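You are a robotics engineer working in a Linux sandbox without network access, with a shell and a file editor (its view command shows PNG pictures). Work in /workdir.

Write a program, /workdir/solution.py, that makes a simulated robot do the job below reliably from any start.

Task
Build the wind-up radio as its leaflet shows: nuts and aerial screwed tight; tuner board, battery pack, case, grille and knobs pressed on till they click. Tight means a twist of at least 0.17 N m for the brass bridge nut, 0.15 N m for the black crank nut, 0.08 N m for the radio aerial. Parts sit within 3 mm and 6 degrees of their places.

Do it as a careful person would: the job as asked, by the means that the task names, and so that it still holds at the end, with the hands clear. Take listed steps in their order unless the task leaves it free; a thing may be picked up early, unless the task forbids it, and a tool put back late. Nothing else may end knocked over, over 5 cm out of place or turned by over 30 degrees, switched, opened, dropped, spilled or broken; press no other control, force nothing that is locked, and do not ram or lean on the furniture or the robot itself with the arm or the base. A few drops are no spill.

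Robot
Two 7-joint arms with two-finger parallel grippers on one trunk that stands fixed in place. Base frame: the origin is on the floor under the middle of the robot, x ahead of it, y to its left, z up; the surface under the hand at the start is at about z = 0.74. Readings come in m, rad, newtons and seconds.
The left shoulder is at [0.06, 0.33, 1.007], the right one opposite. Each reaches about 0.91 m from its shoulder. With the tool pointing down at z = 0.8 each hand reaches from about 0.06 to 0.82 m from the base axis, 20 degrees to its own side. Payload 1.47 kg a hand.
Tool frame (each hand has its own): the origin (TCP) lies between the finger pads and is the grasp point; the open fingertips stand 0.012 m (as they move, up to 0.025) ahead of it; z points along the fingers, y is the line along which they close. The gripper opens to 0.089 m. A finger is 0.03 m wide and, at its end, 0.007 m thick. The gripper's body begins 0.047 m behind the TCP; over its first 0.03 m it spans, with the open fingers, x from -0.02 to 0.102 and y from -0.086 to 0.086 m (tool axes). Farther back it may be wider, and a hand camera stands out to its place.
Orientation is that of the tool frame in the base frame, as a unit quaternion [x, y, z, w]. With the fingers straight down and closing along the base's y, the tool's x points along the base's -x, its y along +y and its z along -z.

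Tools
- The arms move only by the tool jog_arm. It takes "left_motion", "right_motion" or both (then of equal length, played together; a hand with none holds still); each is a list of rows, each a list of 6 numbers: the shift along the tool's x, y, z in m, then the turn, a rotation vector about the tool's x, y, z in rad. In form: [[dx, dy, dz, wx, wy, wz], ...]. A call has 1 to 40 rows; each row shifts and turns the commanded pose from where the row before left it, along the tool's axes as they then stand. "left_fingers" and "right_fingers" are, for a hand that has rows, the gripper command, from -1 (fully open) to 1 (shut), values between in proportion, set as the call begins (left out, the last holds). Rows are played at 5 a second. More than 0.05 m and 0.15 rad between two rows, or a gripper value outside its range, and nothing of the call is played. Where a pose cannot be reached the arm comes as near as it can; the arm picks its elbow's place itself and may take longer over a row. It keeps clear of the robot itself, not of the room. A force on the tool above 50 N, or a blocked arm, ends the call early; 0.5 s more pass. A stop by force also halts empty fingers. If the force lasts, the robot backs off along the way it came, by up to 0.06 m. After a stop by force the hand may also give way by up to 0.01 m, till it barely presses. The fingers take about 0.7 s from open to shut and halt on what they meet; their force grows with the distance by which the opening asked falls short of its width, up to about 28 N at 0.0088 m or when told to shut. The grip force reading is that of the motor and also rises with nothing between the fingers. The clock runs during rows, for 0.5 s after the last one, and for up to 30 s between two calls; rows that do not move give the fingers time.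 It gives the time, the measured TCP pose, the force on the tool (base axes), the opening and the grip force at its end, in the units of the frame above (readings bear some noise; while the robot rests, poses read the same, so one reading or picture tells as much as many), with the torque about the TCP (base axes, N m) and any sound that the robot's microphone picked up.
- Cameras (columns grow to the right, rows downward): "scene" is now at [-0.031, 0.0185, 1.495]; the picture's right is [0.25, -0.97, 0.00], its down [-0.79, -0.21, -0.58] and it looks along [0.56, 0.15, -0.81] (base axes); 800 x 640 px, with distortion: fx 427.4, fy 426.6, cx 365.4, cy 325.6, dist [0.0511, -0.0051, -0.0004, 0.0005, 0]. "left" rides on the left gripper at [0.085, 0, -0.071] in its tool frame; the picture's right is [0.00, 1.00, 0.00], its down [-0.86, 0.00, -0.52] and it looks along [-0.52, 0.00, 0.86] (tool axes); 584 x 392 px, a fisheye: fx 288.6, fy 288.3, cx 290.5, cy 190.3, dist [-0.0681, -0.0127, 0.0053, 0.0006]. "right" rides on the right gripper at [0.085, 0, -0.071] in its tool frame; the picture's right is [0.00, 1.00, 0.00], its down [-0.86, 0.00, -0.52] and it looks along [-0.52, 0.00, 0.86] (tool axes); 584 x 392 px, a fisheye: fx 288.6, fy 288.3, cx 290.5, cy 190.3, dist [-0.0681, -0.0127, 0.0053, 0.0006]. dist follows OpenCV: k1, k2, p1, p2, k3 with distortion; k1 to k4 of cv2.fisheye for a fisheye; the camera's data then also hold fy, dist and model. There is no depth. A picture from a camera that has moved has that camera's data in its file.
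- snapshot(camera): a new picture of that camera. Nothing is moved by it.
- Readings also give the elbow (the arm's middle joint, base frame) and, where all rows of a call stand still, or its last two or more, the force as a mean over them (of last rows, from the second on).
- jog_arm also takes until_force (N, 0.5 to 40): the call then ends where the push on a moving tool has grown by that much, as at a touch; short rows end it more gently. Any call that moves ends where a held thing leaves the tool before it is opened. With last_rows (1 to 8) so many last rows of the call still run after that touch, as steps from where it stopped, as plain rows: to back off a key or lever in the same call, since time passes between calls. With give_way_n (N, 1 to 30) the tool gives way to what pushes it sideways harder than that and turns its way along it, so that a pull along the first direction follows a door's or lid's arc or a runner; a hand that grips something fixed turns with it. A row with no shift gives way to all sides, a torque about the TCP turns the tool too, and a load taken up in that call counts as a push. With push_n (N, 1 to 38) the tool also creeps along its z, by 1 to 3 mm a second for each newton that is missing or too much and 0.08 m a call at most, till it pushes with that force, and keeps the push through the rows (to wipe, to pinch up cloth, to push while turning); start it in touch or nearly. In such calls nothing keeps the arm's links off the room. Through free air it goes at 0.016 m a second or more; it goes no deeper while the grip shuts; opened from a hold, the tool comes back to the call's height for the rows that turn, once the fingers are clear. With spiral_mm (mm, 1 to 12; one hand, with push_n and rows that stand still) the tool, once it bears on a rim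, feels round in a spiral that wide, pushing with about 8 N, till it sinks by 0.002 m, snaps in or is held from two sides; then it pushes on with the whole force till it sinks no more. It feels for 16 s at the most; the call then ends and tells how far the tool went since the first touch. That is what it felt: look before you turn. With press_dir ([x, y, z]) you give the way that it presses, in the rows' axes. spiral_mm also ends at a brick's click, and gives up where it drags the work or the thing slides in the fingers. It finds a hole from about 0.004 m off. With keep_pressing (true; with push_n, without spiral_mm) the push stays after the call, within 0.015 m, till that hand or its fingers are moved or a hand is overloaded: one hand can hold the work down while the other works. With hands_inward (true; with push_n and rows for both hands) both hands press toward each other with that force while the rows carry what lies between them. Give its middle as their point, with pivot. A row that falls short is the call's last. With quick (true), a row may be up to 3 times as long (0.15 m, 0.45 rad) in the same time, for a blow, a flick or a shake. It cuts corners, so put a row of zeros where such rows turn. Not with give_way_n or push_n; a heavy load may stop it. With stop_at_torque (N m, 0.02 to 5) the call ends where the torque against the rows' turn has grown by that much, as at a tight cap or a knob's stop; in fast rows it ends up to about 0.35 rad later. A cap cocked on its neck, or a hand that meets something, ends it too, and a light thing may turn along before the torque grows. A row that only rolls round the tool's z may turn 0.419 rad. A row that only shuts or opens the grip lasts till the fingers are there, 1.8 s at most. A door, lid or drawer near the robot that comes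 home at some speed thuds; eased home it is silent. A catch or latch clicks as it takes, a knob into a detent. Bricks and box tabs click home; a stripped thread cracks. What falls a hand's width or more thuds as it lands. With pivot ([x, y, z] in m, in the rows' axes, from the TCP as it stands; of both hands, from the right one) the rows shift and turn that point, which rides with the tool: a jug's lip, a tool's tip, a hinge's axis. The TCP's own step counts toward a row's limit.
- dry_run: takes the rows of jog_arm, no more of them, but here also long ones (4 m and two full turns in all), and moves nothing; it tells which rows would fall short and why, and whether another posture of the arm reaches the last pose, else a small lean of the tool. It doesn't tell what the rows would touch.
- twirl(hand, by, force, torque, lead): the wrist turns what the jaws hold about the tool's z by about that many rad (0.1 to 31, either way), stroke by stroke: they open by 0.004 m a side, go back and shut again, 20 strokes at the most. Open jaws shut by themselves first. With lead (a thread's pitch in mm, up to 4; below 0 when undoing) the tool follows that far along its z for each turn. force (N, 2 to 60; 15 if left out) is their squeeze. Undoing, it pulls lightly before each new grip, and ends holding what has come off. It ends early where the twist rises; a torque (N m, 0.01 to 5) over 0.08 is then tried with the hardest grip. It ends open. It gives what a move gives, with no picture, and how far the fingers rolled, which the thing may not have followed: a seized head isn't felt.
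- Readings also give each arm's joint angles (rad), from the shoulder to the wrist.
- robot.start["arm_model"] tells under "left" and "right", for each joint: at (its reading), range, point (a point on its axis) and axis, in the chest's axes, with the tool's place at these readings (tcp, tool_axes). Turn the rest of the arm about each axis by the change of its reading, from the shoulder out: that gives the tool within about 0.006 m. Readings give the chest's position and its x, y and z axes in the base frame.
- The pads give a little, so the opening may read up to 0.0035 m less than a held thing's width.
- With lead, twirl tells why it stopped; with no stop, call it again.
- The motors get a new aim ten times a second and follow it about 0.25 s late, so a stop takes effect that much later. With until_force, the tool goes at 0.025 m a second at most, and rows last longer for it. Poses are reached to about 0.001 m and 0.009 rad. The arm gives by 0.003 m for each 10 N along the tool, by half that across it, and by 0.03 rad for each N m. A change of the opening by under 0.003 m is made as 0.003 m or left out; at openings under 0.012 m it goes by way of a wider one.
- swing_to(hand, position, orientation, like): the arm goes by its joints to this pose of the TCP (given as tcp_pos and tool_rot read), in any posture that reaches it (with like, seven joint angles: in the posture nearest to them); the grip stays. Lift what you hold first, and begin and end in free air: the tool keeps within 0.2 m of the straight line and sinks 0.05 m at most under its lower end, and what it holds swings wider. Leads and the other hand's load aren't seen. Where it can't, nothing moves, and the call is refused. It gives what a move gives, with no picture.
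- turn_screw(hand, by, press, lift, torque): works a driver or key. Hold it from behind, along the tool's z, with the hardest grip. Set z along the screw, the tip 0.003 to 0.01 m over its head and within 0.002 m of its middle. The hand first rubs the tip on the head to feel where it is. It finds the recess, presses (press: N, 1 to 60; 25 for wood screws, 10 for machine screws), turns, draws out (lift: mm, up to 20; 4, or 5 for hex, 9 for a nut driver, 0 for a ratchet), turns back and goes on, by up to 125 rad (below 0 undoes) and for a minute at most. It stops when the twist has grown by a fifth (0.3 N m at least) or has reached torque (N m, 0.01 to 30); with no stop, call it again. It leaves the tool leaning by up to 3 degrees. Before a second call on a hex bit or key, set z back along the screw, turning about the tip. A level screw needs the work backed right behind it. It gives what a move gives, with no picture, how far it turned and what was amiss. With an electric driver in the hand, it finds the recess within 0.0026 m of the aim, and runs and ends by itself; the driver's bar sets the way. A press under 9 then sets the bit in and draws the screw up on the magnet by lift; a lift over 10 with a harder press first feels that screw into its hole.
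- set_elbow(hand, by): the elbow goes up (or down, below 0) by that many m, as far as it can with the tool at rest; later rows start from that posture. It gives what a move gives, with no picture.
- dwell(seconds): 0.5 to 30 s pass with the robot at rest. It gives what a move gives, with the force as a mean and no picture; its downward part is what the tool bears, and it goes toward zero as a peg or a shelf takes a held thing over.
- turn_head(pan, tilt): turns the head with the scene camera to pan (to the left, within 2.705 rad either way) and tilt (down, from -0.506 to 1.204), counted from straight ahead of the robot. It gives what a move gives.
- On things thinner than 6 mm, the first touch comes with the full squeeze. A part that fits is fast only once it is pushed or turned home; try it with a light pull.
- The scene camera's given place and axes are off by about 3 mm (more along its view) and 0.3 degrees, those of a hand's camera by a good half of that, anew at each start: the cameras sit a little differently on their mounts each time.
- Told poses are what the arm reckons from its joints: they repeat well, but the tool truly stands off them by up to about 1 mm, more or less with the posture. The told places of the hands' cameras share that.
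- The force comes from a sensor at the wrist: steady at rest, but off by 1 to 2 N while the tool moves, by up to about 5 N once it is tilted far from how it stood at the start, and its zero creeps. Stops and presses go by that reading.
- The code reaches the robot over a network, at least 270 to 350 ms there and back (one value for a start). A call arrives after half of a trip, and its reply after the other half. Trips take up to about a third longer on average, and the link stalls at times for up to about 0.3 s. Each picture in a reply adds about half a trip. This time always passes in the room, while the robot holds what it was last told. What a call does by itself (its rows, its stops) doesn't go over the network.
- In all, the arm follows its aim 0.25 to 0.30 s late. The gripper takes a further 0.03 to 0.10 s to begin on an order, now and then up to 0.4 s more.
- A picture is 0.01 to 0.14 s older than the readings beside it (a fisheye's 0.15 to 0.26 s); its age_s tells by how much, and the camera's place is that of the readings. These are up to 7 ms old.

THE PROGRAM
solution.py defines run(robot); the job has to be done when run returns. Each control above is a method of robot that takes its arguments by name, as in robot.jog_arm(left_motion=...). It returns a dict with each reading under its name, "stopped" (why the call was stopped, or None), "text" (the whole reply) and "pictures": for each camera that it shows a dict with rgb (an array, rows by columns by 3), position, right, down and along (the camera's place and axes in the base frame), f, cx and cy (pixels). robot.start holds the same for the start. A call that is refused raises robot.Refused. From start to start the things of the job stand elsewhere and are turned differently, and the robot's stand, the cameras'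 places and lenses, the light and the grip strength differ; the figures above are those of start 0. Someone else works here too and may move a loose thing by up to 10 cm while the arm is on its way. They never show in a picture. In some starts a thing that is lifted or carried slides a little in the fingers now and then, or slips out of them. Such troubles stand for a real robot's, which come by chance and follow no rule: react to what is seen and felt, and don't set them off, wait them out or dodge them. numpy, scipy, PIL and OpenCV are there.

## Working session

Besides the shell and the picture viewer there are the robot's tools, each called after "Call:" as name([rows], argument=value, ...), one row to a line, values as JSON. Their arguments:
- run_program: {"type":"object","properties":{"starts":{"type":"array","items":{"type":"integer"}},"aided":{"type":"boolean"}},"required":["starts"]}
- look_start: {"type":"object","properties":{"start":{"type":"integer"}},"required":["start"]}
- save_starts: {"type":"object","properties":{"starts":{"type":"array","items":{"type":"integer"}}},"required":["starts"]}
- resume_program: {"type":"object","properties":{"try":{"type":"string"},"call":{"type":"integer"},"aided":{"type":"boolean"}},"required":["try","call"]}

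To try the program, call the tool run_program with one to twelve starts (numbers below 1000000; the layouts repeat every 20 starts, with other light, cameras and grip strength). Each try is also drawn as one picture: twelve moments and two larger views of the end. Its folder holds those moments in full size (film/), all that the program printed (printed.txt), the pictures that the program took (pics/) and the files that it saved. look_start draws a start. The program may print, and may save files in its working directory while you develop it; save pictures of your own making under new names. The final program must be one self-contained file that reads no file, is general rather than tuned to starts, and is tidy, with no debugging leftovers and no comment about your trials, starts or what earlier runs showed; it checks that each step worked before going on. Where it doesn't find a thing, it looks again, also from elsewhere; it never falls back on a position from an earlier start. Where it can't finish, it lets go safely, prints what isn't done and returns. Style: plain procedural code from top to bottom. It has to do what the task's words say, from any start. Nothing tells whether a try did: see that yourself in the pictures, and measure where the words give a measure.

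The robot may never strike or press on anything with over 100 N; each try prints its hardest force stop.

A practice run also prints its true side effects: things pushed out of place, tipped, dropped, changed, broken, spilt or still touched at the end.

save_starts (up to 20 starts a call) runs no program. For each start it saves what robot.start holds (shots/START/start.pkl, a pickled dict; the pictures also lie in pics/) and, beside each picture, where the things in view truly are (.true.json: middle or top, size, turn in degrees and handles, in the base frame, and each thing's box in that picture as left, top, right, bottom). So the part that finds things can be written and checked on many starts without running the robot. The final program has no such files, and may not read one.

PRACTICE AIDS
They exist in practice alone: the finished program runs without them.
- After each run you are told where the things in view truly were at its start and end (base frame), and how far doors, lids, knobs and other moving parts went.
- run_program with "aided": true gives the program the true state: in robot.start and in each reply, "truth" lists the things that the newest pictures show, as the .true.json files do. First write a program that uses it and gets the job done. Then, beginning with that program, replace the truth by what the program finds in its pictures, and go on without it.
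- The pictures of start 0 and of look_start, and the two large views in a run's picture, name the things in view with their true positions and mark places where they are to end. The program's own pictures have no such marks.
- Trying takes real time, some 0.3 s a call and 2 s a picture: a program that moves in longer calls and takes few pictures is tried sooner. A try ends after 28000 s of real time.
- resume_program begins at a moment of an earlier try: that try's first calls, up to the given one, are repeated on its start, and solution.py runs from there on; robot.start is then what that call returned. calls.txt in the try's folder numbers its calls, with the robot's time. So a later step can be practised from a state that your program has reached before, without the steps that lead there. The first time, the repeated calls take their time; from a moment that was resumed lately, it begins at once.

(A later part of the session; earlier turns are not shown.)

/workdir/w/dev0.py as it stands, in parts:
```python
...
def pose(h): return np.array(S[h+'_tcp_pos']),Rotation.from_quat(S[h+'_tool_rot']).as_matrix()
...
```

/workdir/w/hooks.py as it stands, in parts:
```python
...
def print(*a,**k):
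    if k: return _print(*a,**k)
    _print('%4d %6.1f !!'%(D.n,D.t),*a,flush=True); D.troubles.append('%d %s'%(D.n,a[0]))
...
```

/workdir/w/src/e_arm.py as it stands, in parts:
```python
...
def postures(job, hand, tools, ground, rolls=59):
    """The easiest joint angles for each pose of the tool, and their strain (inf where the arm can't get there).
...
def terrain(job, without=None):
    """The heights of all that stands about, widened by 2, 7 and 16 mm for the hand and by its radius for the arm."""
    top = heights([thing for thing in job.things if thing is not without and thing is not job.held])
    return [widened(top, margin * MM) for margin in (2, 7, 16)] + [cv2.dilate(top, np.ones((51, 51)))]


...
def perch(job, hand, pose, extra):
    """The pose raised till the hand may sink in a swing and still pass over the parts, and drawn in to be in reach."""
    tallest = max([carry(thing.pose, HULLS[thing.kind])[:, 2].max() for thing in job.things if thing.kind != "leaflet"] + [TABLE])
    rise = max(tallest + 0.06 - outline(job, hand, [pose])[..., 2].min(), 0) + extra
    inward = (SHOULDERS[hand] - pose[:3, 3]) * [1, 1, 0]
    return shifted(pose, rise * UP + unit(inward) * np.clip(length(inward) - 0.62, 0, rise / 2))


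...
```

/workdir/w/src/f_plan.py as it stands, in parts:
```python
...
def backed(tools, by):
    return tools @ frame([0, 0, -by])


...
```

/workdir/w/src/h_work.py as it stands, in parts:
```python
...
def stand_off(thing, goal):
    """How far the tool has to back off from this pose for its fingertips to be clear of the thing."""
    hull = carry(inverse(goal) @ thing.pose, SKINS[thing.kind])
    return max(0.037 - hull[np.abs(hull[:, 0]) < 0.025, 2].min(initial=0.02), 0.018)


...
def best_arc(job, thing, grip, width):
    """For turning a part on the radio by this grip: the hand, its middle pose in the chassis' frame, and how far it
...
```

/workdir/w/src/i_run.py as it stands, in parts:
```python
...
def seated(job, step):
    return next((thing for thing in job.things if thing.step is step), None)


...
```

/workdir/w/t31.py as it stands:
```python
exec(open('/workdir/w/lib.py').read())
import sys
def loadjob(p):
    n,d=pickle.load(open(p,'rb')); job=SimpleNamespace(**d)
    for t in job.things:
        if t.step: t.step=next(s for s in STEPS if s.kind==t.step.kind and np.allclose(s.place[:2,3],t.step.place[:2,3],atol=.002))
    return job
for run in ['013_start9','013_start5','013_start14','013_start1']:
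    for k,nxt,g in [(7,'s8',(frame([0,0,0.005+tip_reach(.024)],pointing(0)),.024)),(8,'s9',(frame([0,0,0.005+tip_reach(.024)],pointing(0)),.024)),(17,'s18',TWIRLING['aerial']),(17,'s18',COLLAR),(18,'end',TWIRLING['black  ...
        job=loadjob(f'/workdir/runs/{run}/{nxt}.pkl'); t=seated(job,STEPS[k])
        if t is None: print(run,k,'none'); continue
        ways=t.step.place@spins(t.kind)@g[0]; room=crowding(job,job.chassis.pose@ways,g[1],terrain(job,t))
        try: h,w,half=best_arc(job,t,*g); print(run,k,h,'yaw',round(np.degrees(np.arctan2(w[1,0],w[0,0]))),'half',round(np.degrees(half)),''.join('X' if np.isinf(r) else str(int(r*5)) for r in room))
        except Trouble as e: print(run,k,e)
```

```bash
cd /workdir/runs; grep -v "^ *[0-9]* *[0-9.]*  \. " 016_start5/log.txt | cut -c1-260; grep -i "crack\|sound\|REFUS" 016_start5/log.txt
```

```text
 644    0.0 saved s17
 644    0.0 ==== 17 aerial
 644    0.0 plan aerial[ 603. -347.  798.] tilt0 c0.0 s0.58 right w6 th10 tip[ 6. -0. 38.] pick 10 10s
 653 1402.2 refit aerial[ 602. -347.  798.] tilt0 c0.6 s0.59 [-1.1 -0.4  0. ]
 661 1416.9 load aerial 0.44 [3.09 3.04 3.2 ] [-0.4 -0.1  0. ] [-0.  -0.2 -0. ]
 661 1416.9 radio 0.50 [-1.  -0.4  0.2] [-0.  -0.   0.2]
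 662 1419.9 height 13.2
 663 1421.5 height 5.5
 663 1421.5 height 5.5
 667 1426.1 radio 0.54 [0.6 0.7 0.2] [-0.  -0.   0.3]
 667 1426.1 refit aerial[558. 189. 874.] tilt0 c0.4 s0.54 [-0.1  0.1 -0.5]
 667 1426.1 arc left 90
 675 1440.0 radio 0.65 [-0.2  0.8 -0. ] [-0.   0.  -0.4]
 681 1451.5 roll 1.57 0.02 [('radio chass', 62.0, [0.551, 0.083, 0.796]), ('yellow cran', 61.0, [0.508, 0.076, 0.845]), ('black crank', -42.0, [0.406, -0.161, 0.749]), ('radio aeria', 141.0, [0.558, 0.19, 0.873])]
 684 1458.5 roll 1.57 0.04 [('radio chass', 62.0, [0.551, 0.083, 0.796]), ('yellow cran', 61.0, [0.508, 0.076, 0.845]), ('black crank', -42.0, [0.406, -0.161, 0.749]), ('radio aeria', -40.0, [0.558, 0.19, 0.872])]
 687 1464.7 roll 1.57 0.03 [('radio chass', 62.0, [0.551, 0.083, 0.796]), ('yellow cran', 61.0, [0.508, 0.076, 0.845]), ('black crank', -42.0, [0.406, -0.161, 0.749]), ('radio aeria', 140.0, [0.558, 0.19, 0.872])]
 690 1471.0 roll 1.57 0.02 [('radio chass', 62.0, [0.551, 0.083, 0.796]), ('yellow cran', 61.0, [0.508, 0.076, 0.845]), ('black crank', -42.0, [0.406, -0.161, 0.749]), ('radio aeria', -40.0, [0.557, 0.19, 0.871])]
 693 1477.2 roll 1.57 0.04 [('radio chass', 62.0, [0.551, 0.082, 0.796]), ('yellow cran', 61.0, [0.508, 0.076, 0.845]), ('black crank', -42.0, [0.406, -0.161, 0.749]), ('radio aeria', 139.0, [0.558, 0.19, 0.871])]
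 696 1483.5 roll 1.57 0.0 [('radio chass', 62.0, [0.551, 0.082, 0.796]), ('yellow cran', 61.0, [0.508, 0.076, 0.845]), ('black crank', -42.0, [0.406, -0.161, 0.749]), ('radio aeria', -42.0, [0.557, 0.19, 0.87])]
 699 1490.0 roll 1.57 0.02 [('radio chass', 62.0, [0.551, 0.082, 0.796]), ('yellow cran', 61.0, [0.508, 0.076, 0.845]), ('black crank', -42.0, [0.406, -0.161, 0.749]), ('radio aeria', 138.0, [0.557, 0.19, 0.87])]
 702 1496.3 roll 1.57 0.07 [('radio chass', 62.0, [0.551, 0.082, 0.796]), ('yellow cran', 61.0, [0.508, 0.076, 0.845]), ('black crank', -42.0, [0.406, -0.161, 0.749]), ('radio aeria', -19.0, [0.558, 0.19, 0.869])]
 705 1502.7 roll 1.57 0.09 [('radio chass', 62.0, [0.551, 0.082, 0.796]), ('yellow cran', 61.0, [0.508, 0.076, 0.845]), ('black crank', -42.0, [0.406, -0.161, 0.749]), ('radio aeria', -21.0, [0.558, 0.19, 0.869])]
 708 1508.9 roll 1.57 0.08 [('radio chass', 62.0, [0.551, 0.082, 0.796]), ('yellow cran', 61.0, [0.508, 0.076, 0.845]), ('black crank', -42.0, [0.406, -0.161, 0.749]), ('radio aeria', -21.0, [0.558, 0.19, 0.869])]
 711 1515.1 roll 1.57 0.07 [('radio chass', 62.0, [0.551, 0.082, 0.796]), ('yellow cran', 61.0, [0.508, 0.076, 0.845]), ('black crank', -42.0, [0.406, -0.161, 0.749]), ('radio aeria', -21.0, [0.558, 0.19, 0.869])]
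 714 1521.5 roll 1.57 0.08 [('radio chass', 62.0, [0.551, 0.082, 0.796]), ('yellow cran', 61.0, [0.508, 0.076, 0.845]), ('black crank', -42.0, [0.406, -0.161, 0.749]), ('radio aeria', -21.0, [0.558, 0.19, 0.869])]
 717 1527.9 roll 1.57 0.03 [('radio chass', 62.0, [0.552, 0.082, 0.796]), ('yellow cran', 61.0, [0.508, 0.076, 0.845]), ('black crank', -42.0, [0.406, -0.161, 0.749]), ('radio aeria', -21.0, [0.558, 0.19, 0.869])]
 720 1534.5 roll 1.57 0.02 [('radio chass', 62.0, [0.552, 0.082, 0.796]), ('yellow cran', 61.0, [0.508, 0.076, 0.845]), ('black crank', -42.0, [0.406, -0.161, 0.749]), ('radio aeria', -21.0, [0.558, 0.19, 0.869])]
 723 1540.8 roll 1.57 0.08 [('radio chass', 62.0, [0.552, 0.082, 0.796]), ('yellow cran', 61.0, [0.508, 0.076, 0.845]), ('black crank', -42.0, [0.406, -0.161, 0.749]), ('radio aeria', -21.0, [0.558, 0.19, 0.869])]
 725 1544.4 arc left 90
 728 1550.8 !! aerial: the hand found no way
 736 1560.0 radio 0.69 [-0.2 -0.7  0.1] [-0. -0. -0.]
 736 1560.0 refit aerial[559. 189. 869.] tilt0 c0.6 s0.69 [0.  0.  0.4]
 736 1560.0 arc left 90
 741 1567.0 radio 0.70 [-0.3  0.3  0.1] [-0.   0.  -0.1]
 747 1578.8 roll 1.57 0.01 [('radio chass', 62.0, [0.552, 0.082, 0.796]), ('yellow cran', 61.0, [0.508, 0.076, 0.845]), ('black crank', -42.0, [0.406, -0.161, 0.749]), ('radio aeria', -21.0, [0.558, 0.19, 0.869])]
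 750 1585.7 roll 1.57 0.08 [('radio chass', 62.0, [0.552, 0.082, 0.796]), ('yellow cran', 61.0, [0.508, 0.076, 0.845]), ('black crank', -42.0, [0.406, -0.161, 0.749]), ('radio aeria', -21.0, [0.558, 0.19, 0.869])]
 753 1593.1 roll 1.57 0.01 [('radio chass', 62.0, [0.552, 0.082, 0.796]), ('yellow cran', 61.0, [0.508, 0.076, 0.845]), ('black crank', -42.0, [0.406, -0.161, 0.749]), ('radio aeria', -21.0, [0.558, 0.19, 0.869])]
 756 1599.3 roll 1.57 0.05 [('radio chass', 62.0, [0.552, 0.082, 0.796]), ('yellow cran', 61.0, [0.508, 0.076, 0.845]), ('black crank', -42.0, [0.406, -0.161, 0.749]), ('radio aeria', -21.0, [0.558, 0.19, 0.869])]
 759 1606.5 roll 1.57 0.01 [('radio chass', 62.0, [0.552, 0.082, 0.796]), ('yellow cran', 61.0, [0.508, 0.076, 0.845]), ('black crank', -42.0, [0.406, -0.161, 0.749]), ('radio aeria', -21.0, [0.558, 0.19, 0.869])]
 762 1613.9 roll 1.57 0.08 [('radio chass', 62.0, [0.552, 0.082, 0.796]), ('yellow cran', 61.0, [0.508, 0.076, 0.845]), ('black crank', -42.0, [0.406, -0.161, 0.749]), ('radio aeria', -21.0, [0.558, 0.19, 0.869])]
 765 1621.3 roll 1.57 0.01 [('radio chass', 62.0, [0.552, 0.082, 0.796]), ('yellow cran', 61.0, [0.508, 0.076, 0.845]), ('black crank', -42.0, [0.406, -0.161, 0.749]), ('radio aeria', -21.0, [0.558, 0.19, 0.869])]
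 768 1629.4 roll 1.57 -0.01 [('radio chass', 62.0, [0.552, 0.082, 0.796]), ('yellow cran', 61.0, [0.508, 0.076, 0.845]), ('black crank', -42.0, [0.406, -0.161, 0.749]), ('radio aeria', -22.0, [0.558, 0.19, 0.869])]
 771 1636.8 roll 1.57 0.03 [('radio chass', 62.0, [0.552, 0.083, 0.796]), ('yellow cran', 61.0, [0.508, 0.076, 0.845]), ('black crank', -42.0, [0.406, -0.161, 0.749]), ('radio aeria', -21.0, [0.558, 0.19, 0.869])]
 774 1644.0 roll 1.57 0.05 [('radio chass', 62.0, [0.552, 0.083, 0.796]), ('yellow cran', 61.0, [0.508, 0.076, 0.845]), ('black crank', -42.0, [0.406, -0.161, 0.749]), ('radio aeria', -21.0, [0.558, 0.19, 0.869])]
 777 1650.8 roll 1.57 0.07 [('radio chass', 62.0, [0.552, 0.083, 0.796]), ('yellow cran', 61.0, [0.508, 0.076, 0.845]), ('black crank', -42.0, [0.406, -0.161, 0.749]), ('radio aeria', -21.0, [0.558, 0.19, 0.869])]
 780 1657.5 roll 1.57 0.04 [('radio chass', 62.0, [0.552, 0.083, 0.796]), ('yellow cran', 61.0, [0.508, 0.076, 0.845]), ('black crank', -42.0, [0.406, -0.161, 0.749]), ('radio aeria', -21.0, [0.558, 0.19, 0.869])]
 783 1664.2 roll 1.57 0.04 [('radio chass', 62.0, [0.552, 0.083, 0.796]), ('yellow cran', 62.0, [0.508, 0.076, 0.845]), ('black crank', -42.0, [0.406, -0.161, 0.749]), ('radio aeria', -21.0, [0.558, 0.19, 0.869])]
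 786 1671.0 roll 1.57 0.04 [('radio chass', 62.0, [0.552, 0.083, 0.796]), ('yellow cran', 61.0, [0.508, 0.076, 0.845]), ('black crank', -42.0, [0.406, -0.161, 0.749]), ('radio aeria', -21.0, [0.558, 0.19, 0.869])]
 789 1677.2 roll 1.57 0.04 [('radio chass', 62.0, [0.552, 0.083, 0.796]), ('yellow cran', 61.0, [0.508, 0.076, 0.845]), ('black crank', -42.0, [0.406, -0.161, 0.749]), ('radio aeria', -21.0, [0.558, 0.19, 0.869])]
 791 1681.0 arc left 90
 794 1686.9 !! aerial: the hand found no way
 802 1696.3 radio 0.68 [ 1.  -0.4  0.2] [-0. -0.  0.]
 802 1696.3 refit aerial[559. 190. 869.] tilt0 c0.3 s0.76 [0.  0.1 0.7]
 802 1696.3 arc left 90
 809 1706.8 radio 0.65 [-0.2  0.7 -0.1] [-0.  0. -0.]
 815 1717.8 roll 1.57 0.07 [('radio chass', 62.0, [0.552, 0.083, 0.796]), ('yellow cran', 62.0, [0.508, 0.076, 0.845]), ('black crank', -42.0, [0.406, -0.161, 0.749]), ('radio aeria', -21.0, [0.558, 0.191, 0.869])]
 818 1724.0 roll 1.57 0.02 [('radio chass', 62.0, [0.552, 0.083, 0.796]), ('yellow cran', 61.0, [0.508, 0.076, 0.845]), ('black crank', -42.0, [0.406, -0.161, 0.749]), ('radio aeria', -21.0, [0.558, 0.19, 0.869])]
 821 1730.7 roll 1.57 0.08 [('radio chass', 62.0, [0.552, 0.083, 0.796]), ('yellow cran', 61.0, [0.508, 0.076, 0.845]), ('black crank', -42.0, [0.406, -0.161, 0.749]), ('radio aeria', -22.0, [0.558, 0.19, 0.869])]
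 824 1736.9 roll 1.57 0.03 [('radio chass', 62.0, [0.552, 0.083, 0.796]), ('yellow cran', 62.0, [0.508, 0.076, 0.845]), ('black crank', -42.0, [0.406, -0.161, 0.749]), ('radio aeria', -21.0, [0.558, 0.191, 0.869])]
 827 1743.7 roll 1.57 0.04 [('radio chass', 62.0, [0.552, 0.083, 0.796]), ('yellow cran', 62.0, [0.508, 0.076, 0.845]), ('black crank', -42.0, [0.406, -0.161, 0.749]), ('radio aeria', -21.0, [0.558, 0.191, 0.869])]
 830 1750.0 roll 1.57 0.03 [('radio chass', 62.0, [0.552, 0.083, 0.796]), ('yellow cran', 62.0, [0.508, 0.076, 0.845]), ('black crank', -42.0, [0.406, -0.161, 0.749]), ('radio aeria', -21.0, [0.558, 0.191, 0.869])]
 833 1756.2 roll 1.57 0.07 [('radio chass', 62.0, [0.552, 0.083, 0.796]), ('yellow cran', 61.0, [0.508, 0.076, 0.845]), ('black crank', -42.0, [0.406, -0.161, 0.749]), ('radio aeria', -22.0, [0.558, 0.191, 0.869])]
 836 1762.4 roll 1.57 0.02 [('radio chass', 62.0, [0.552, 0.083, 0.796]), ('yellow cran', 62.0, [0.508, 0.076, 0.845]), ('black crank', -42.0, [0.406, -0.161, 0.749]), ('radio aeria', -21.0, [0.558, 0.191, 0.869])]
 839 1769.0 roll 1.57 0.03 [('radio chass', 62.0, [0.552, 0.083, 0.796]), ('yellow cran', 62.0, [0.508, 0.076, 0.845]), ('black crank', -42.0, [0.406, -0.161, 0.749]), ('radio aeria', -21.0, [0.558, 0.191, 0.869])]
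 842 1775.4 roll 1.57 0.05 [('radio chass', 62.0, [0.552, 0.083, 0.796]), ('yellow cran', 62.0, [0.508, 0.076, 0.845]), ('black crank', -42.0, [0.406, -0.161, 0.749]), ('radio aeria', -21.0, [0.558, 0.191, 0.869])]
 845 1781.6 roll 1.57 0.07 [('radio chass', 62.0, [0.552, 0.083, 0.796]), ('yellow cran', 62.0, [0.508, 0.076, 0.845]), ('black crank', -42.0, [0.406, -0.161, 0.749]), ('radio aeria', -21.0, [0.558, 0.191, 0.869])]
 848 1787.8 roll 1.57 0.05 [('radio chass', 62.0, [0.552, 0.083, 0.796]), ('yellow cran', 62.0, [0.508, 0.076, 0.845]), ('black crank', -42.0, [0.406, -0.161, 0.749]), ('radio aeria', -22.0, [0.558, 0.191, 0.869])]
 851 1794.1 roll 1.57 0.09 [('radio chass', 62.0, [0.552, 0.083, 0.796]), ('yellow cran', 62.0, [0.508, 0.076, 0.845]), ('black crank', -42.0, [0.406, -0.161, 0.749]), ('radio aeria', -22.0, [0.559, 0.191, 0.869])]
 854 1800.3 roll 1.57 0.03 [('radio chass', 62.0, [0.552, 0.083, 0.796]), ('yellow cran', 62.0, [0.508, 0.076, 0.845]), ('black crank', -42.0, [0.406, -0.161, 0.749]), ('radio aeria', -22.0, [0.558, 0.191, 0.869])]
 857 1807.0 roll 1.57 0.06 [('radio chass', 62.0, [0.552, 0.083, 0.796]), ('yellow cran', 62.0, [0.508, 0.076, 0.845]), ('black crank', -42.0, [0.406, -0.161, 0.749]), ('radio aeria', -22.0, [0.559, 0.191, 0.869])]
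 859 1810.7 arc left 90
 862 1817.0 !! aerial: the hand found no way
 870 1826.1 radio 0.70 [ 0.4 -0.3  0.2] [-0. -0.  0.]
 870 1826.1 refit aerial[559. 190. 870.] tilt0 c0.4 s0.75 [-0.   0.1  0.9]
 870 1826.1 arc left 90
 877 1836.8 radio 0.68 [-0.1  0.5 -0. ] [-0.  0. -0.]
 883 1848.3 roll 1.57 0.08 [('radio chass', 62.0, [0.552, 0.083, 0.796]), ('yellow cran', 61.0, [0.508, 0.076, 0.845]), ('black crank', -42.0, [0.406, -0.161, 0.749]), ('radio aeria', -22.0, [0.559, 0.191, 0.869])]
 886 1855.1 roll 1.57 0.08 [('radio chass', 62.0, [0.552, 0.083, 0.796]), ('yellow cran', 62.0, [0.508, 0.076, 0.845]), ('black crank', -42.0, [0.406, -0.161, 0.749]), ('radio aeria', -22.0, [0.559, 0.191, 0.869])]
 889 1861.8 roll 1.57 0.08 [('radio chass', 62.0, [0.552, 0.083, 0.796]), ('yellow cran', 61.0, [0.509, 0.076, 0.845]), ('black crank', -42.0, [0.406, -0.161, 0.749]), ('radio aeria', -22.0, [0.559, 0.19, 0.869])]
 892 1868.0 roll 1.57 0.05 [('radio chass', 62.0, [0.552, 0.083, 0.796]), ('yellow cran', 61.0, [0.509, 0.076, 0.845]), ('black crank', -42.0, [0.406, -0.161, 0.749]), ('radio aeria', -22.0, [0.559, 0.19, 0.869])]
 895 1874.4 roll 1.57 0.04 [('radio chass', 62.0, [0.552, 0.083, 0.796]), ('yellow cran', 61.0, [0.509, 0.076, 0.845]), ('black crank', -42.0, [0.406, -0.161, 0.749]), ('radio aeria', -22.0, [0.559, 0.191, 0.869])]
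 898 1880.7 roll 1.57 0.04 [('radio chass', 62.0, [0.552, 0.083, 0.796]), ('yellow cran', 61.0, [0.509, 0.076, 0.845]), ('black crank', -42.0, [0.406, -0.161, 0.749]), ('radio aeria', -22.0, [0.559, 0.19, 0.869])]
 901 1886.9 roll 1.57 0.05 [('radio chass', 62.0, [0.552, 0.083, 0.796]), ('yellow cran', 61.0, [0.509, 0.076, 0.845]), ('black crank', -42.0, [0.406, -0.161, 0.749]), ('radio aeria', -22.0, [0.559, 0.19, 0.869])]
 904 1893.3 roll 1.57 0.06 [('radio chass', 62.0, [0.552, 0.083, 0.796]), ('yellow cran', 62.0, [0.508, 0.076, 0.845]), ('black crank', -42.0, [0.406, -0.161, 0.749]), ('radio aeria', -22.0, [0.559, 0.191, 0.869])]
 907 1899.5 roll 1.57 0.07 [('radio chass', 62.0, [0.552, 0.083, 0.796]), ('yellow cran', 62.0, [0.509, 0.076, 0.845]), ('black crank', -42.0, [0.406, -0.161, 0.749]), ('radio aeria', -22.0, [0.559, 0.191, 0.869])]
 910 1905.8 roll 1.57 0.09 [('radio chass', 62.0, [0.552, 0.083, 0.796]), ('yellow cran', 62.0, [0.509, 0.076, 0.845]), ('black crank', -42.0, [0.406, -0.161, 0.749]), ('radio aeria', -22.0, [0.559, 0.191, 0.869])]
 913 1912.0 roll 1.57 0.08 [('radio chass', 62.0, [0.552, 0.083, 0.796]), ('yellow cran', 62.0, [0.509, 0.076, 0.845]), ('black crank', -42.0, [0.406, -0.161, 0.749]), ('radio aeria', -22.0, [0.559, 0.191, 0.869])]
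 916 1918.2 roll 1.57 0.09 [('radio chass', 62.0, [0.552, 0.083, 0.796]), ('yellow cran', 61.0, [0.509, 0.076, 0.845]), ('black crank', -42.0, [0.406, -0.161, 0.749]), ('radio aeria', -22.0, [0.559, 0.19, 0.869])]
 919 1924.6 roll 1.57 0.05 [('radio chass', 62.0, [0.552, 0.083, 0.796]), ('yellow cran', 61.0, [0.509, 0.076, 0.845]), ('black crank', -42.0, [0.406, -0.161, 0.749]), ('radio aeria', -22.0, [0.559, 0.19, 0.869])]
 922 1931.0 roll 1.57 0.09 [('radio chass', 62.0, [0.552, 0.083, 0.796]), ('yellow cran', 61.0, [0.509, 0.076, 0.845]), ('black crank', -42.0, [0.406, -0.161, 0.749]), ('radio aeria', -22.0, [0.559, 0.19, 0.869])]
 925 1937.2 roll 1.57 0.05 [('radio chass', 62.0, [0.552, 0.083, 0.796]), ('yellow cran', 62.0, [0.509, 0.076, 0.845]), ('black crank', -42.0, [0.406, -0.161, 0.749]), ('radio aeria', -22.0, [0.559, 0.191, 0.869])]
 927 1940.8 arc left 90
 930 1947.1 !! aerial: the hand found no way
 938 1956.5 radio 0.70 [ 0.4 -0.9  0.2] [-0. -0. -0.]
 938 1956.5 refit aerial[559. 190. 869.] tilt0 c0.6 s0.77 [0.  0.1 0.4]
 938 1956.5 arc left 90
 945 1967.0 radio 0.66 [-0.2  0.6 -0. ] [-0.  0. -0.]
 951 1978.2 roll 1.57 0.07 [('radio chass', 62.0, [0.552, 0.083, 0.796]), ('yellow cran', 61.0, [0.509, 0.076, 0.845]), ('black crank', -42.0, [0.406, -0.161, 0.749]), ('radio aeria', -22.0, [0.559, 0.19, 0.869])]
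 954 1984.5 roll 1.57 0.09 [('radio chass', 62.0, [0.552, 0.083, 0.796]), ('yellow cran', 61.0, [0.509, 0.076, 0.845]), ('black crank', -42.0, [0.406, -0.161, 0.749]), ('radio aeria', -22.0, [0.559, 0.19, 0.869])]
< truncated lines 101-166 >
....02 [('radio chass', 61.0, [0.553, 0.083, 0.796]), ('yellow cran', 61.0, [0.509, 0.076, 0.845]), ('black crank', -42.0, [0.406, -0.161, 0.749]), ('radio aeria', -22.0, [0.56, 0.19, 0.869])]
1170 2399.4 roll 1.57 0.07 [('radio chass', 61.0, [0.553, 0.083, 0.796]), ('yellow cran', 61.0, [0.509, 0.076, 0.845]), ('black crank', -42.0, [0.406, -0.161, 0.749]), ('radio aeria', -22.0, [0.56, 0.19, 0.869])]
1173 2405.6 roll 1.57 0.07 [('radio chass', 61.0, [0.553, 0.083, 0.796]), ('yellow cran', 61.0, [0.509, 0.076, 0.845]), ('black crank', -42.0, [0.406, -0.161, 0.749]), ('radio aeria', -22.0, [0.56, 0.19, 0.869])]
1176 2411.9 roll 1.57 0.08 [('radio chass', 61.0, [0.553, 0.083, 0.796]), ('yellow cran', 61.0, [0.509, 0.076, 0.845]), ('black crank', -42.0, [0.406, -0.161, 0.749]), ('radio aeria', -22.0, [0.56, 0.19, 0.869])]
1179 2418.1 roll 1.57 0.09 [('radio chass', 61.0, [0.553, 0.083, 0.796]), ('yellow cran', 61.0, [0.509, 0.076, 0.845]), ('black crank', -42.0, [0.406, -0.161, 0.749]), ('radio aeria', -22.0, [0.56, 0.19, 0.869])]
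1182 2425.1 roll 1.57 0.06 [('radio chass', 61.0, [0.553, 0.083, 0.796]), ('yellow cran', 61.0, [0.509, 0.076, 0.845]), ('black crank', -42.0, [0.406, -0.161, 0.749]), ('radio aeria', -22.0, [0.56, 0.19, 0.869])]
1185 2431.7 roll 1.57 0.02 [('radio chass', 61.0, [0.553, 0.083, 0.796]), ('yellow cran', 61.0, [0.509, 0.076, 0.845]), ('black crank', -42.0, [0.406, -0.161, 0.749]), ('radio aeria', -22.0, [0.56, 0.19, 0.869])]
1188 2437.9 roll 1.57 0.06 [('radio chass', 61.0, [0.553, 0.083, 0.796]), ('yellow cran', 61.0, [0.509, 0.076, 0.845]), ('black crank', -42.0, [0.406, -0.161, 0.749]), ('radio aeria', -22.0, [0.56, 0.19, 0.869])]
1191 2444.1 roll 1.57 0.05 [('radio chass', 62.0, [0.553, 0.083, 0.796]), ('yellow cran', 62.0, [0.509, 0.077, 0.845]), ('black crank', -42.0, [0.406, -0.161, 0.749]), ('radio aeria', -22.0, [0.56, 0.19, 0.869])]
1194 2450.5 roll 1.57 0.08 [('radio chass', 61.0, [0.553, 0.083, 0.796]), ('yellow cran', 62.0, [0.509, 0.077, 0.845]), ('black crank', -42.0, [0.406, -0.161, 0.749]), ('radio aeria', -22.0, [0.56, 0.19, 0.869])]
1197 2456.9 roll 1.57 0.04 [('radio chass', 61.0, [0.553, 0.083, 0.796]), ('yellow cran', 61.0, [0.509, 0.076, 0.845]), ('black crank', -42.0, [0.406, -0.161, 0.749]), ('radio aeria', -22.0, [0.56, 0.19, 0.869])]
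1199 2460.5 arc left 90
1202 2466.9 !! aerial: the hand found no way
1210 2476.1 radio 0.67 [ 0.  -0.7  0.2] [-0. -0. -0.]
1210 2476.1 refit aerial[561. 189. 869.] tilt0 c0.5 s0.74 [-0.   0.1  0.5]
1210 2476.1 arc left 90
1217 2486.3 radio 0.66 [ 0.1  0.7 -0.1] [-0.   0.  -0.1]
1223 2497.3 roll 1.57 0.04 [('radio chass', 61.0, [0.553, 0.083, 0.796]), ('yellow cran', 61.0, [0.509, 0.076, 0.845]), ('black crank', -42.0, [0.406, -0.161, 0.749]), ('radio aeria', -22.0, [0.56, 0.19, 0.869])]
1226 2503.5 roll 1.57 0.02 [('radio chass', 61.0, [0.553, 0.083, 0.796]), ('yellow cran', 61.0, [0.509, 0.076, 0.845]), ('black crank', -42.0, [0.406, -0.161, 0.749]), ('radio aeria', -22.0, [0.56, 0.19, 0.869])]
1229 2509.8 roll 1.57 0.03 [('radio chass', 61.0, [0.553, 0.083, 0.796]), ('yellow cran', 61.0, [0.509, 0.076, 0.845]), ('black crank', -42.0, [0.406, -0.161, 0.749]), ('radio aeria', -22.0, [0.56, 0.19, 0.869])]
1232 2516.0 roll 1.57 0.07 [('radio chass', 61.0, [0.553, 0.083, 0.796]), ('yellow cran', 61.0, [0.509, 0.076, 0.845]), ('black crank', -42.0, [0.406, -0.161, 0.749]), ('radio aeria', -22.0, [0.56, 0.19, 0.869])]
1235 2522.2 roll 1.57 0.07 [('radio chass', 61.0, [0.553, 0.083, 0.796]), ('yellow cran', 61.0, [0.509, 0.076, 0.845]), ('black crank', -42.0, [0.406, -0.161, 0.749]), ('radio aeria', -22.0, [0.561, 0.19, 0.869])]
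1238 2528.5 roll 1.57 0.05 [('radio chass', 61.0, [0.553, 0.083, 0.796]), ('yellow cran', 62.0, [0.509, 0.077, 0.845]), ('black crank', -42.0, [0.406, -0.161, 0.749]), ('radio aeria', -22.0, [0.56, 0.19, 0.869])]
1241 2534.7 roll 1.57 0.05 [('radio chass', 61.0, [0.553, 0.083, 0.796]), ('yellow cran', 62.0, [0.509, 0.077, 0.845]), ('black crank', -42.0, [0.406, -0.161, 0.749]), ('radio aeria', -22.0, [0.56, 0.19, 0.869])]
1244 2540.9 roll 1.57 0.04 [('radio chass', 61.0, [0.553, 0.083, 0.796]), ('yellow cran', 62.0, [0.509, 0.077, 0.845]), ('black crank', -42.0, [0.406, -0.161, 0.749]), ('radio aeria', -22.0, [0.561, 0.19, 0.869])]
1247 2547.3 roll 1.57 0.03 [('radio chass', 61.0, [0.553, 0.083, 0.796]), ('yellow cran', 61.0, [0.509, 0.077, 0.845]), ('black crank', -42.0, [0.406, -0.161, 0.749]), ('radio aeria', -22.0, [0.561, 0.19, 0.869])]
1250 2553.6 roll 1.57 0.06 [('radio chass', 61.0, [0.553, 0.083, 0.796]), ('yellow cran', 61.0, [0.509, 0.077, 0.845]), ('black crank', -42.0, [0.406, -0.161, 0.749]), ('radio aeria', -22.0, [0.561, 0.19, 0.869])]
1253 2559.8 roll 1.57 0.06 [('radio chass', 61.0, [0.553, 0.083, 0.796]), ('yellow cran', 61.0, [0.509, 0.077, 0.845]), ('black crank', -42.0, [0.406, -0.161, 0.749]), ('radio aeria', -22.0, [0.561, 0.19, 0.869])]
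1256 2566.0 roll 1.57 0.05 [('radio chass', 61.0, [0.553, 0.083, 0.796]), ('yellow cran', 61.0, [0.509, 0.077, 0.845]), ('black crank', -42.0, [0.406, -0.161, 0.749]), ('radio aeria', -22.0, [0.561, 0.19, 0.869])]
1259 2572.2 roll 1.57 0.03 [('radio chass', 61.0, [0.553, 0.083, 0.796]), ('yellow cran', 62.0, [0.509, 0.077, 0.845]), ('black crank', -42.0, [0.406, -0.161, 0.749]), ('radio aeria', -22.0, [0.561, 0.19, 0.869])]
1262 2578.4 roll 1.57 0.05 [('radio chass', 61.0, [0.553, 0.083, 0.796]), ('yellow cran', 62.0, [0.509, 0.077, 0.845]), ('black crank', -42.0, [0.406, -0.161, 0.749]), ('radio aeria', -22.0, [0.561, 0.19, 0.869])]
1265 2584.6 roll 1.57 0.07 [('radio chass', 61.0, [0.553, 0.083, 0.796]), ('yellow cran', 62.0, [0.509, 0.077, 0.845]), ('black crank', -42.0, [0.406, -0.161, 0.749]), ('radio aeria', -22.0, [0.56, 0.191, 0.869])]
1267 2588.2 arc left 90
1270 2594.7 !! aerial: the hand found no way
1278 2603.7 radio 0.68 [ 0.2 -0.9  0.2] [-0. -0. -0.]
1278 2603.7 refit aerial[561. 190. 869.] tilt0 c0.5 s0.76 [-0.   0.1  0.7]
1278 2603.7 arc left 90
1285 2614.5 radio 0.67 [-0.   0.7 -0. ] [ 0.  0. -0.]
1291 2626.0 roll 1.57 0.06 [('radio chass', 61.0, [0.553, 0.083, 0.796]), ('yellow cran', 62.0, [0.509, 0.077, 0.845]), ('black crank', -42.0, [0.406, -0.161, 0.749]), ('radio aeria', -22.0, [0.56, 0.191, 0.869])]
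1294 2632.2 roll 1.57 0.02 [('radio chass', 61.0, [0.553, 0.083, 0.796]), ('yellow cran', 62.0, [0.509, 0.077, 0.845]), ('black crank', -42.0, [0.406, -0.161, 0.749]), ('radio aeria', -22.0, [0.56, 0.191, 0.869])]
1297 2638.5 roll 1.57 0.05 [('radio chass', 61.0, [0.553, 0.083, 0.796]), ('yellow cran', 62.0, [0.509, 0.077, 0.845]), ('black crank', -42.0, [0.406, -0.161, 0.749]), ('radio aeria', -22.0, [0.56, 0.191, 0.869])]
1300 2644.8 roll 1.57 0.03 [('radio chass', 61.0, [0.553, 0.083, 0.796]), ('yellow cran', 62.0, [0.509, 0.077, 0.845]), ('black crank', -42.0, [0.406, -0.161, 0.749]), ('radio aeria', -22.0, [0.56, 0.191, 0.869])]
1303 2651.2 roll 1.57 0.03 [('radio chass', 61.0, [0.553, 0.083, 0.796]), ('yellow cran', 62.0, [0.509, 0.077, 0.845]), ('black crank', -42.0, [0.406, -0.161, 0.749]), ('radio aeria', -22.0, [0.56, 0.191, 0.869])]
1306 2657.5 roll 1.57 0.05 [('radio chass', 61.0, [0.553, 0.083, 0.796]), ('yellow cran', 62.0, [0.509, 0.077, 0.845]), ('black crank', -42.0, [0.406, -0.161, 0.749]), ('radio aeria', -22.0, [0.56, 0.191, 0.869])]
1309 2663.9 roll 1.57 0.07 [('radio chass', 61.0, [0.553, 0.083, 0.796]), ('yellow cran', 62.0, [0.509, 0.077, 0.845]), ('black crank', -42.0, [0.406, -0.161, 0.749]), ('radio aeria', -22.0, [0.56, 0.191, 0.869])]
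1312 2670.1 roll 1.57 0.06 [('radio chass', 61.0, [0.553, 0.083, 0.796]), ('yellow cran', 62.0, [0.509, 0.077, 0.845]), ('black crank', -42.0, [0.406, -0.161, 0.749]), ('radio aeria', -22.0, [0.56, 0.191, 0.869])]
1315 2676.7 roll 1.57 0.03 [('radio chass', 61.0, [0.553, 0.083, 0.796]), ('yellow cran', 62.0, [0.509, 0.077, 0.845]), ('black crank', -42.0, [0.406, -0.161, 0.749]), ('radio aeria', -22.0, [0.56, 0.191, 0.869])]
1318 2682.9 roll 1.57 0.0 [('radio chass', 61.0, [0.553, 0.083, 0.796]), ('yellow cran', 62.0, [0.509, 0.077, 0.845]), ('black crank', -42.0, [0.406, -0.161, 0.749]), ('radio aeria', -22.0, [0.56, 0.191, 0.869])]
1321 2689.6 roll 1.57 0.02 [('radio chass', 61.0, [0.553, 0.083, 0.796]), ('yellow cran', 62.0, [0.509, 0.077, 0.845]), ('black crank', -42.0, [0.406, -0.161, 0.749]), ('radio aeria', -22.0, [0.56, 0.191, 0.869])]
1324 2696.4 roll 1.57 0.07 [('radio chass', 61.0, [0.553, 0.083, 0.796]), ('yellow cran', 62.0, [0.509, 0.077, 0.845]), ('black crank', -42.0, [0.406, -0.161, 0.749]), ('radio aeria', -22.0, [0.56, 0.191, 0.869])]
1327 2702.8 roll 1.57 0.04 [('radio chass', 61.0, [0.553, 0.083, 0.796]), ('yellow cran', 62.0, [0.509, 0.077, 0.845]), ('black crank', -42.0, [0.406, -0.161, 0.749]), ('radio aeria', -22.0, [0.56, 0.191, 0.869])]
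1330 2709.0 roll 1.57 0.07 [('radio chass', 61.0, [0.553, 0.083, 0.796]), ('yellow cran', 62.0, [0.509, 0.077, 0.845]), ('black crank', -42.0, [0.406, -0.161, 0.749]), ('radio aeria', -22.0, [0.56, 0.191, 0.869])]
1333 2715.4 roll 1.57 0.03 [('radio chass', 61.0, [0.553, 0.083, 0.796]), ('yellow cran', 62.0, [0.509, 0.077, 0.845]), ('black crank', -42.0, [0.406, -0.161, 0.749]), ('radio aeria', -22.0, [0.56, 0.191, 0.869])]
1335 2719.2 arc left 90
1338 2725.7 !! aerial: the hand found no way
1338 2725.7 ==== end aerial False 2726s
1338 2725.7 saved s18
1338 2725.7 ==== 18 black nut
1338 2725.7 plan black nut[ 406. -161.  748.] tilt0 c0.9 s0.70 left w25 th0 tip[0. 0. 4.] pick 0 2s
1344 2737.3 refit black nut[ 407. -161.  748.] tilt0 c2.1 s0.71 [ 0.5 -0.   0. ]
1352 2748.7 load black nut 0.58 [4.89 4.32 4.32] [-0.7  0.  -0.2] [ 0.   0.1 -0. ]
1352 2748.7 radio 0.63 [ 0.3 -0.5 -0.1] [-0.   0.   0.2]
1355 2753.1 load black nut 0.57 [4.7  4.22 4.22] [-0.1  0.   0. ] [-0.  0.  0.]
1355 2753.1 radio 0.59 [ 0.2 -0.2 -0.1] [-0.  0.  0.]
1356 2756.0 height 14.6
1357 2757.6 height 6.6
1357 2757.6 height 6.6
1361 2761.5 radio 0.62 [-0.1  0.1 -0.1] [-0.  0. -0.]
1361 2761.5 refit black nut[499.  55. 855.] tilt0 c2.0 s0.70 [ 0.1  0.1 -0.5]
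1361 2761.5 arc left 75
1368 2771.3 radio 0.72 [ 0.   0.3 -0. ] [-0.  0.  0.]
1374 2780.9 roll 1.31 0.04 [('radio chass', 61.0, [0.553, 0.083, 0.796]), ('yellow cran', 62.0, [0.509, 0.077, 0.845]), ('black crank', 152.0, [0.498, 0.056, 0.855]), ('radio aeria', -22.0, [0.56, 0.191, 0.869])]
1377 2786.8 roll 1.31 0.03 [('radio chass', 61.0, [0.553, 0.083, 0.796]), ('yellow cran', 62.0, [0.509, 0.077, 0.845]), ('black crank', 1.0, [0.498, 0.056, 0.855]), ('radio aeria', -22.0, [0.56, 0.191, 0.869])]
1380 2792.6 roll 1.31 0.02 [('radio chass', 61.0, [0.553, 0.083, 0.796]), ('yellow cran', 62.0, [0.509, 0.077, 0.845]), ('black crank', -148.0, [0.498, 0.056, 0.854]), ('radio aeria', -22.0, [0.56, 0.191, 0.869])]
1383 2798.4 roll 1.31 0.04 [('radio chass', 61.0, [0.553, 0.083, 0.796]), ('yellow cran', 62.0, [0.509, 0.077, 0.845]), ('black crank', 60.0, [0.498, 0.056, 0.854]), ('radio aeria', -22.0, [0.56, 0.191, 0.869])]
1386 2804.2 roll 1.31 0.04 [('radio chass', 61.0, [0.553, 0.083, 0.796]), ('yellow cran', 62.0, [0.509, 0.077, 0.845]), ('black crank', -90.0, [0.498, 0.056, 0.853]), ('radio aeria', -22.0, [0.56, 0.191, 0.869])]
1389 2810.0 roll 1.31 0.04 [('radio chass', 61.0, [0.553, 0.083, 0.796]), ('yellow cran', 62.0, [0.509, 0.077, 0.845]), ('black crank', 119.0, [0.498, 0.056, 0.853]), ('radio aeria', -22.0, [0.56, 0.191, 0.869])]
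1392 2815.8 roll 1.31 0.05 [('radio chass', 61.0, [0.553, 0.083, 0.796]), ('yellow cran', 62.0, [0.509, 0.077, 0.845]), ('black crank', -32.0, [0.498, 0.056, 0.853]), ('radio aeria', -22.0, [0.56, 0.191, 0.869])]
1395 2822.4 roll 1.31 0.03 [('radio chass', 61.0, [0.553, 0.083, 0.796]), ('yellow cran', 62.0, [0.509, 0.077, 0.845]), ('black crank', 177.0, [0.498, 0.056, 0.852]), ('radio aeria', -22.0, [0.56, 0.191, 0.869])]
1398 2828.3 roll 1.31 0.02 [('radio chass', 61.0, [0.553, 0.083, 0.796]), ('yellow cran', 60.0, [0.51, 0.077, 0.845]), ('black crank', 26.0, [0.498, 0.056, 0.852]), ('radio aeria', -22.0, [0.56, 0.191, 0.869])]
1401 2834.2 roll 1.31 0.01 [('radio chass', 61.0, [0.553, 0.083, 0.796]), ('yellow cran', 60.0, [0.51, 0.076, 0.845]), ('black crank', -124.0, [0.498, 0.056, 0.851]), ('radio aeria', -22.0, [0.56, 0.191, 0.869])]
1404 2840.2 roll 1.31 0.02 [('radio chass', 61.0, [0.553, 0.083, 0.796]), ('yellow cran', 60.0, [0.509, 0.076, 0.846]), ('black crank', 85.0, [0.498, 0.056, 0.851]), ('radio aeria', -22.0, [0.56, 0.191, 0.869])]
1407 2846.8 roll 1.31 0.04 [('radio chass', 61.0, [0.553, 0.083, 0.796]), ('yellow cran', 60.0, [0.509, 0.076, 0.846]), ('black crank', -65.0, [0.498, 0.056, 0.85]), ('radio aeria', -22.0, [0.56, 0.191, 0.869])]
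1410 2852.7 roll 1.31 0.02 [('radio chass', 61.0, [0.553, 0.083, 0.796]), ('yellow cran', 60.0, [0.509, 0.076, 0.847]), ('black crank', 144.0, [0.498, 0.056, 0.85]), ('radio aeria', -22.0, [0.56, 0.191, 0.869])]
1413 2859.3 roll 1.31 0.04 [('radio chass', 61.0, [0.553, 0.083, 0.796]), ('yellow cran', 60.0, [0.509, 0.076, 0.847]), ('black crank', -7.0, [0.498, 0.056, 0.85]), ('radio aeria', -22.0, [0.56, 0.191, 0.869])]
1416 2865.0 roll 1.31 -0.07 [('radio chass', 61.0, [0.553, 0.084, 0.796]), ('yellow cran', 60.0, [0.509, 0.076, 0.847]), ('black crank', -52.0, [0.498, 0.057, 0.849]), ('radio aeria', -22.0, [0.56, 0.191, 0.869])]
1416 2865.0 tighten
1421 2871.0 roll -0.15 0.13 [('radio chass', 61.0, [0.553, 0.084, 0.796]), ('yellow cran', 60.0, [0.509, 0.076, 0.847]), ('black crank', -58.0, [0.498, 0.057, 0.849]), ('radio aeria', -22.0, [0.56, 0.191, 0.869])]
1423 2872.6 roll -0.05 0.18 [('radio chass', 61.0, [0.553, 0.084, 0.796]), ('yellow cran', 60.0, [0.509, 0.076, 0.847]), ('black crank', -63.0, [0.498, 0.057, 0.849]), ('radio aeria', -22.0, [0.56, 0.191, 0.869])]
1425 2874.1 roll 0.05 0.21 [('radio chass', 61.0, [0.553, 0.084, 0.796]), ('yellow cran', 60.0, [0.509, 0.076, 0.847]), ('black crank', -69.0, [0.498, 0.057, 0.849]), ('radio aeria', -22.0, [0.56, 0.191, 0.869])]
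1427 2875.7 roll 0.15 0.25 [('radio chass', 61.0, [0.553, 0.084, 0.796]), ('yellow cran', 60.0, [0.509, 0.076, 0.847]), ('black crank', -74.0, [0.498, 0.057, 0.849]), ('radio aeria', -22.0, [0.56, 0.191, 0.869])]
1429 2877.2 roll 0.25 0.26 [('radio chass', 61.0, [0.553, 0.084, 0.796]), ('yellow cran', 60.0, [0.509, 0.076, 0.847]), ('black crank', -77.0, [0.498, 0.057, 0.849]), ('radio aeria', -22.0, [0.56, 0.191, 0.869])]
1429 2877.2 tighten -> True
1433 2881.6 radio 0.72 [0.2 0.6 0.1] [-0.   0.  -0.3]
1433 2881.6 refit black nut[498.  56. 850.] tilt0 c1.7 s0.72 [ 0.  -0.1  0.3]
1433 2881.6 ==== end black nut True 156s
1435 2888.0 ## ['728 aerial: the hand found no way', '794 aerial: the hand found no way', '862 aerial: the hand found no way', '930 aerial: the hand found no way', '998 aerial: the hand found no way', '1066 aerial: the hand found no way', '1134 aerial: the han
1435 2888.0 cpu 51
```

```bash
cd /workdir/runs; grep -A12 "^ 724 " 016_start5/log.txt | cut -c1-250; cat > /workdir/w/t32.py <<'E'
exec(open('/workdir/w/t31.py').read().split('for run')[0])
job=loadjob('/workdir/runs/016_start5/s18.pkl'); t=seated(job,STEPS[17])
h,w,half=best_arc(job,t,*COLLAR); T=job.chassis.pose@w; print(h,np.degrees(half),T, stand_off(t,T))
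G=backed(T,stand_off(t,T)); ground=terrain(job)
print(postures(job,h,np.array([T,G]),ground))
for e in np.arange(0,.25,.04):
    P=perch(job,h,G,e); print(P[:3,3],postures(job,h,P[None],ground,233))
E
cd /workdir/w; python3 t32.py
```

```text
 724 1542.5  . jog_arm left motion=1 fingers=0.649 [557.5 189.7 889.9] F [-0.6, -0.2, -0.6] Tz 0.02 w16.1 
 725 1544.4  . jog_arm left motion=5 [556.3 188.  958.1] F [-0.4, -0.4, -0.5] Tz 0.03 w16.1 
 725 1544.4 arc left 90
 726 1545.7  . jog_arm left motion=1 fingers=0.428 [556.5 188.  958.5] F [-0.5, -0.2, -0.4] Tz 0.02 w24.8 
 727 1547.1  . jog_arm left motion=2 [ 556.2  187.9 1006.5] F [-0.4, -0.1, -0.6] Tz 0.02 w24.8 
 728 1550.8  . swing_to left  [ 449.3  299.8 1125.7] F [-0.4, 0.0, -0.5] Tz 0.01 w24.8 
 728 1550.8 !! aerial: the hand found no way
 729 1552.4  . jog_arm left motion=1 fingers=-1.0 [ 449.6  299.8 1125.7] F [-0.3, -0.1, -0.6] Tz 0.01 w88.7 
 730 1555.0  . swing_to left  [538.2 189.2 993.8] F [-0.7, -0.3, -0.7] Tz 0.03 w88.7 
 732 1556.8  . jog_arm left motion=3 [537.9 189.4 963. ] F [-0.4, -0.2, -0.4] Tz 0.02 w88.7 
 736 1560.0 radio 0.69 [-0.2 -0.7  0.1] [-0. -0. -0.]
 736 1560.0 refit aerial[559. 189. 869.] tilt0 c0.6 s0.69 [0.  0.  0.4]
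 736 1560.0 arc left 90
left 90.0 [[ 0.79  0.28 -0.55  0.56]
 [ 0.23 -0.96 -0.16  0.19]
 [-0.57  0.   -0.82  0.86]
 [ 0.    0.    0.    1.  ]] 0.07297195800366058
(array([[0.14, 0.75, 0.03, 1.28, 0.23, 1.66, 0.4 ],
       [0.03, 0.94, 0.22, 0.8 , 0.1 , 1.95, 0.5 ]]), array([0.01, 2.73]))
[0.6  0.2  1.01] (array([[-2.89, -1.4 ,  1.25,  0.4 , -1.57, -2.5 ,  2.9 ]]), array([inf]))
[0.6  0.2  1.05] (array([[-2.89, -1.36,  1.22,  0.4 , -1.57, -2.56,  2.9 ]]), array([inf]))
[0.6  0.2  1.09] (array([[-2.89, -1.31,  1.18,  0.4 , -1.57, -2.61,  2.9 ]]), array([inf]))
[0.6  0.2  1.13] (array([[-2.89, -1.27,  1.15,  0.4 , -1.57, -2.66,  2.9 ]]), array([inf]))
[0.6  0.2  1.17] (array([[-2.89, -1.23,  1.12,  0.4 , -1.57, -2.71,  2.9 ]]), array([inf]))
[0.6  0.2  1.21] (array([[-2.89, -1.19,  1.1 ,  0.4 , -1.57, -2.75,  2.9 ]]), array([inf]))
[0.6  0.2  1.25] (array([[-2.89, -1.15,  1.07,  0.4 , -1.57, -2.8 ,  2.9 ]]), array([inf]))
```

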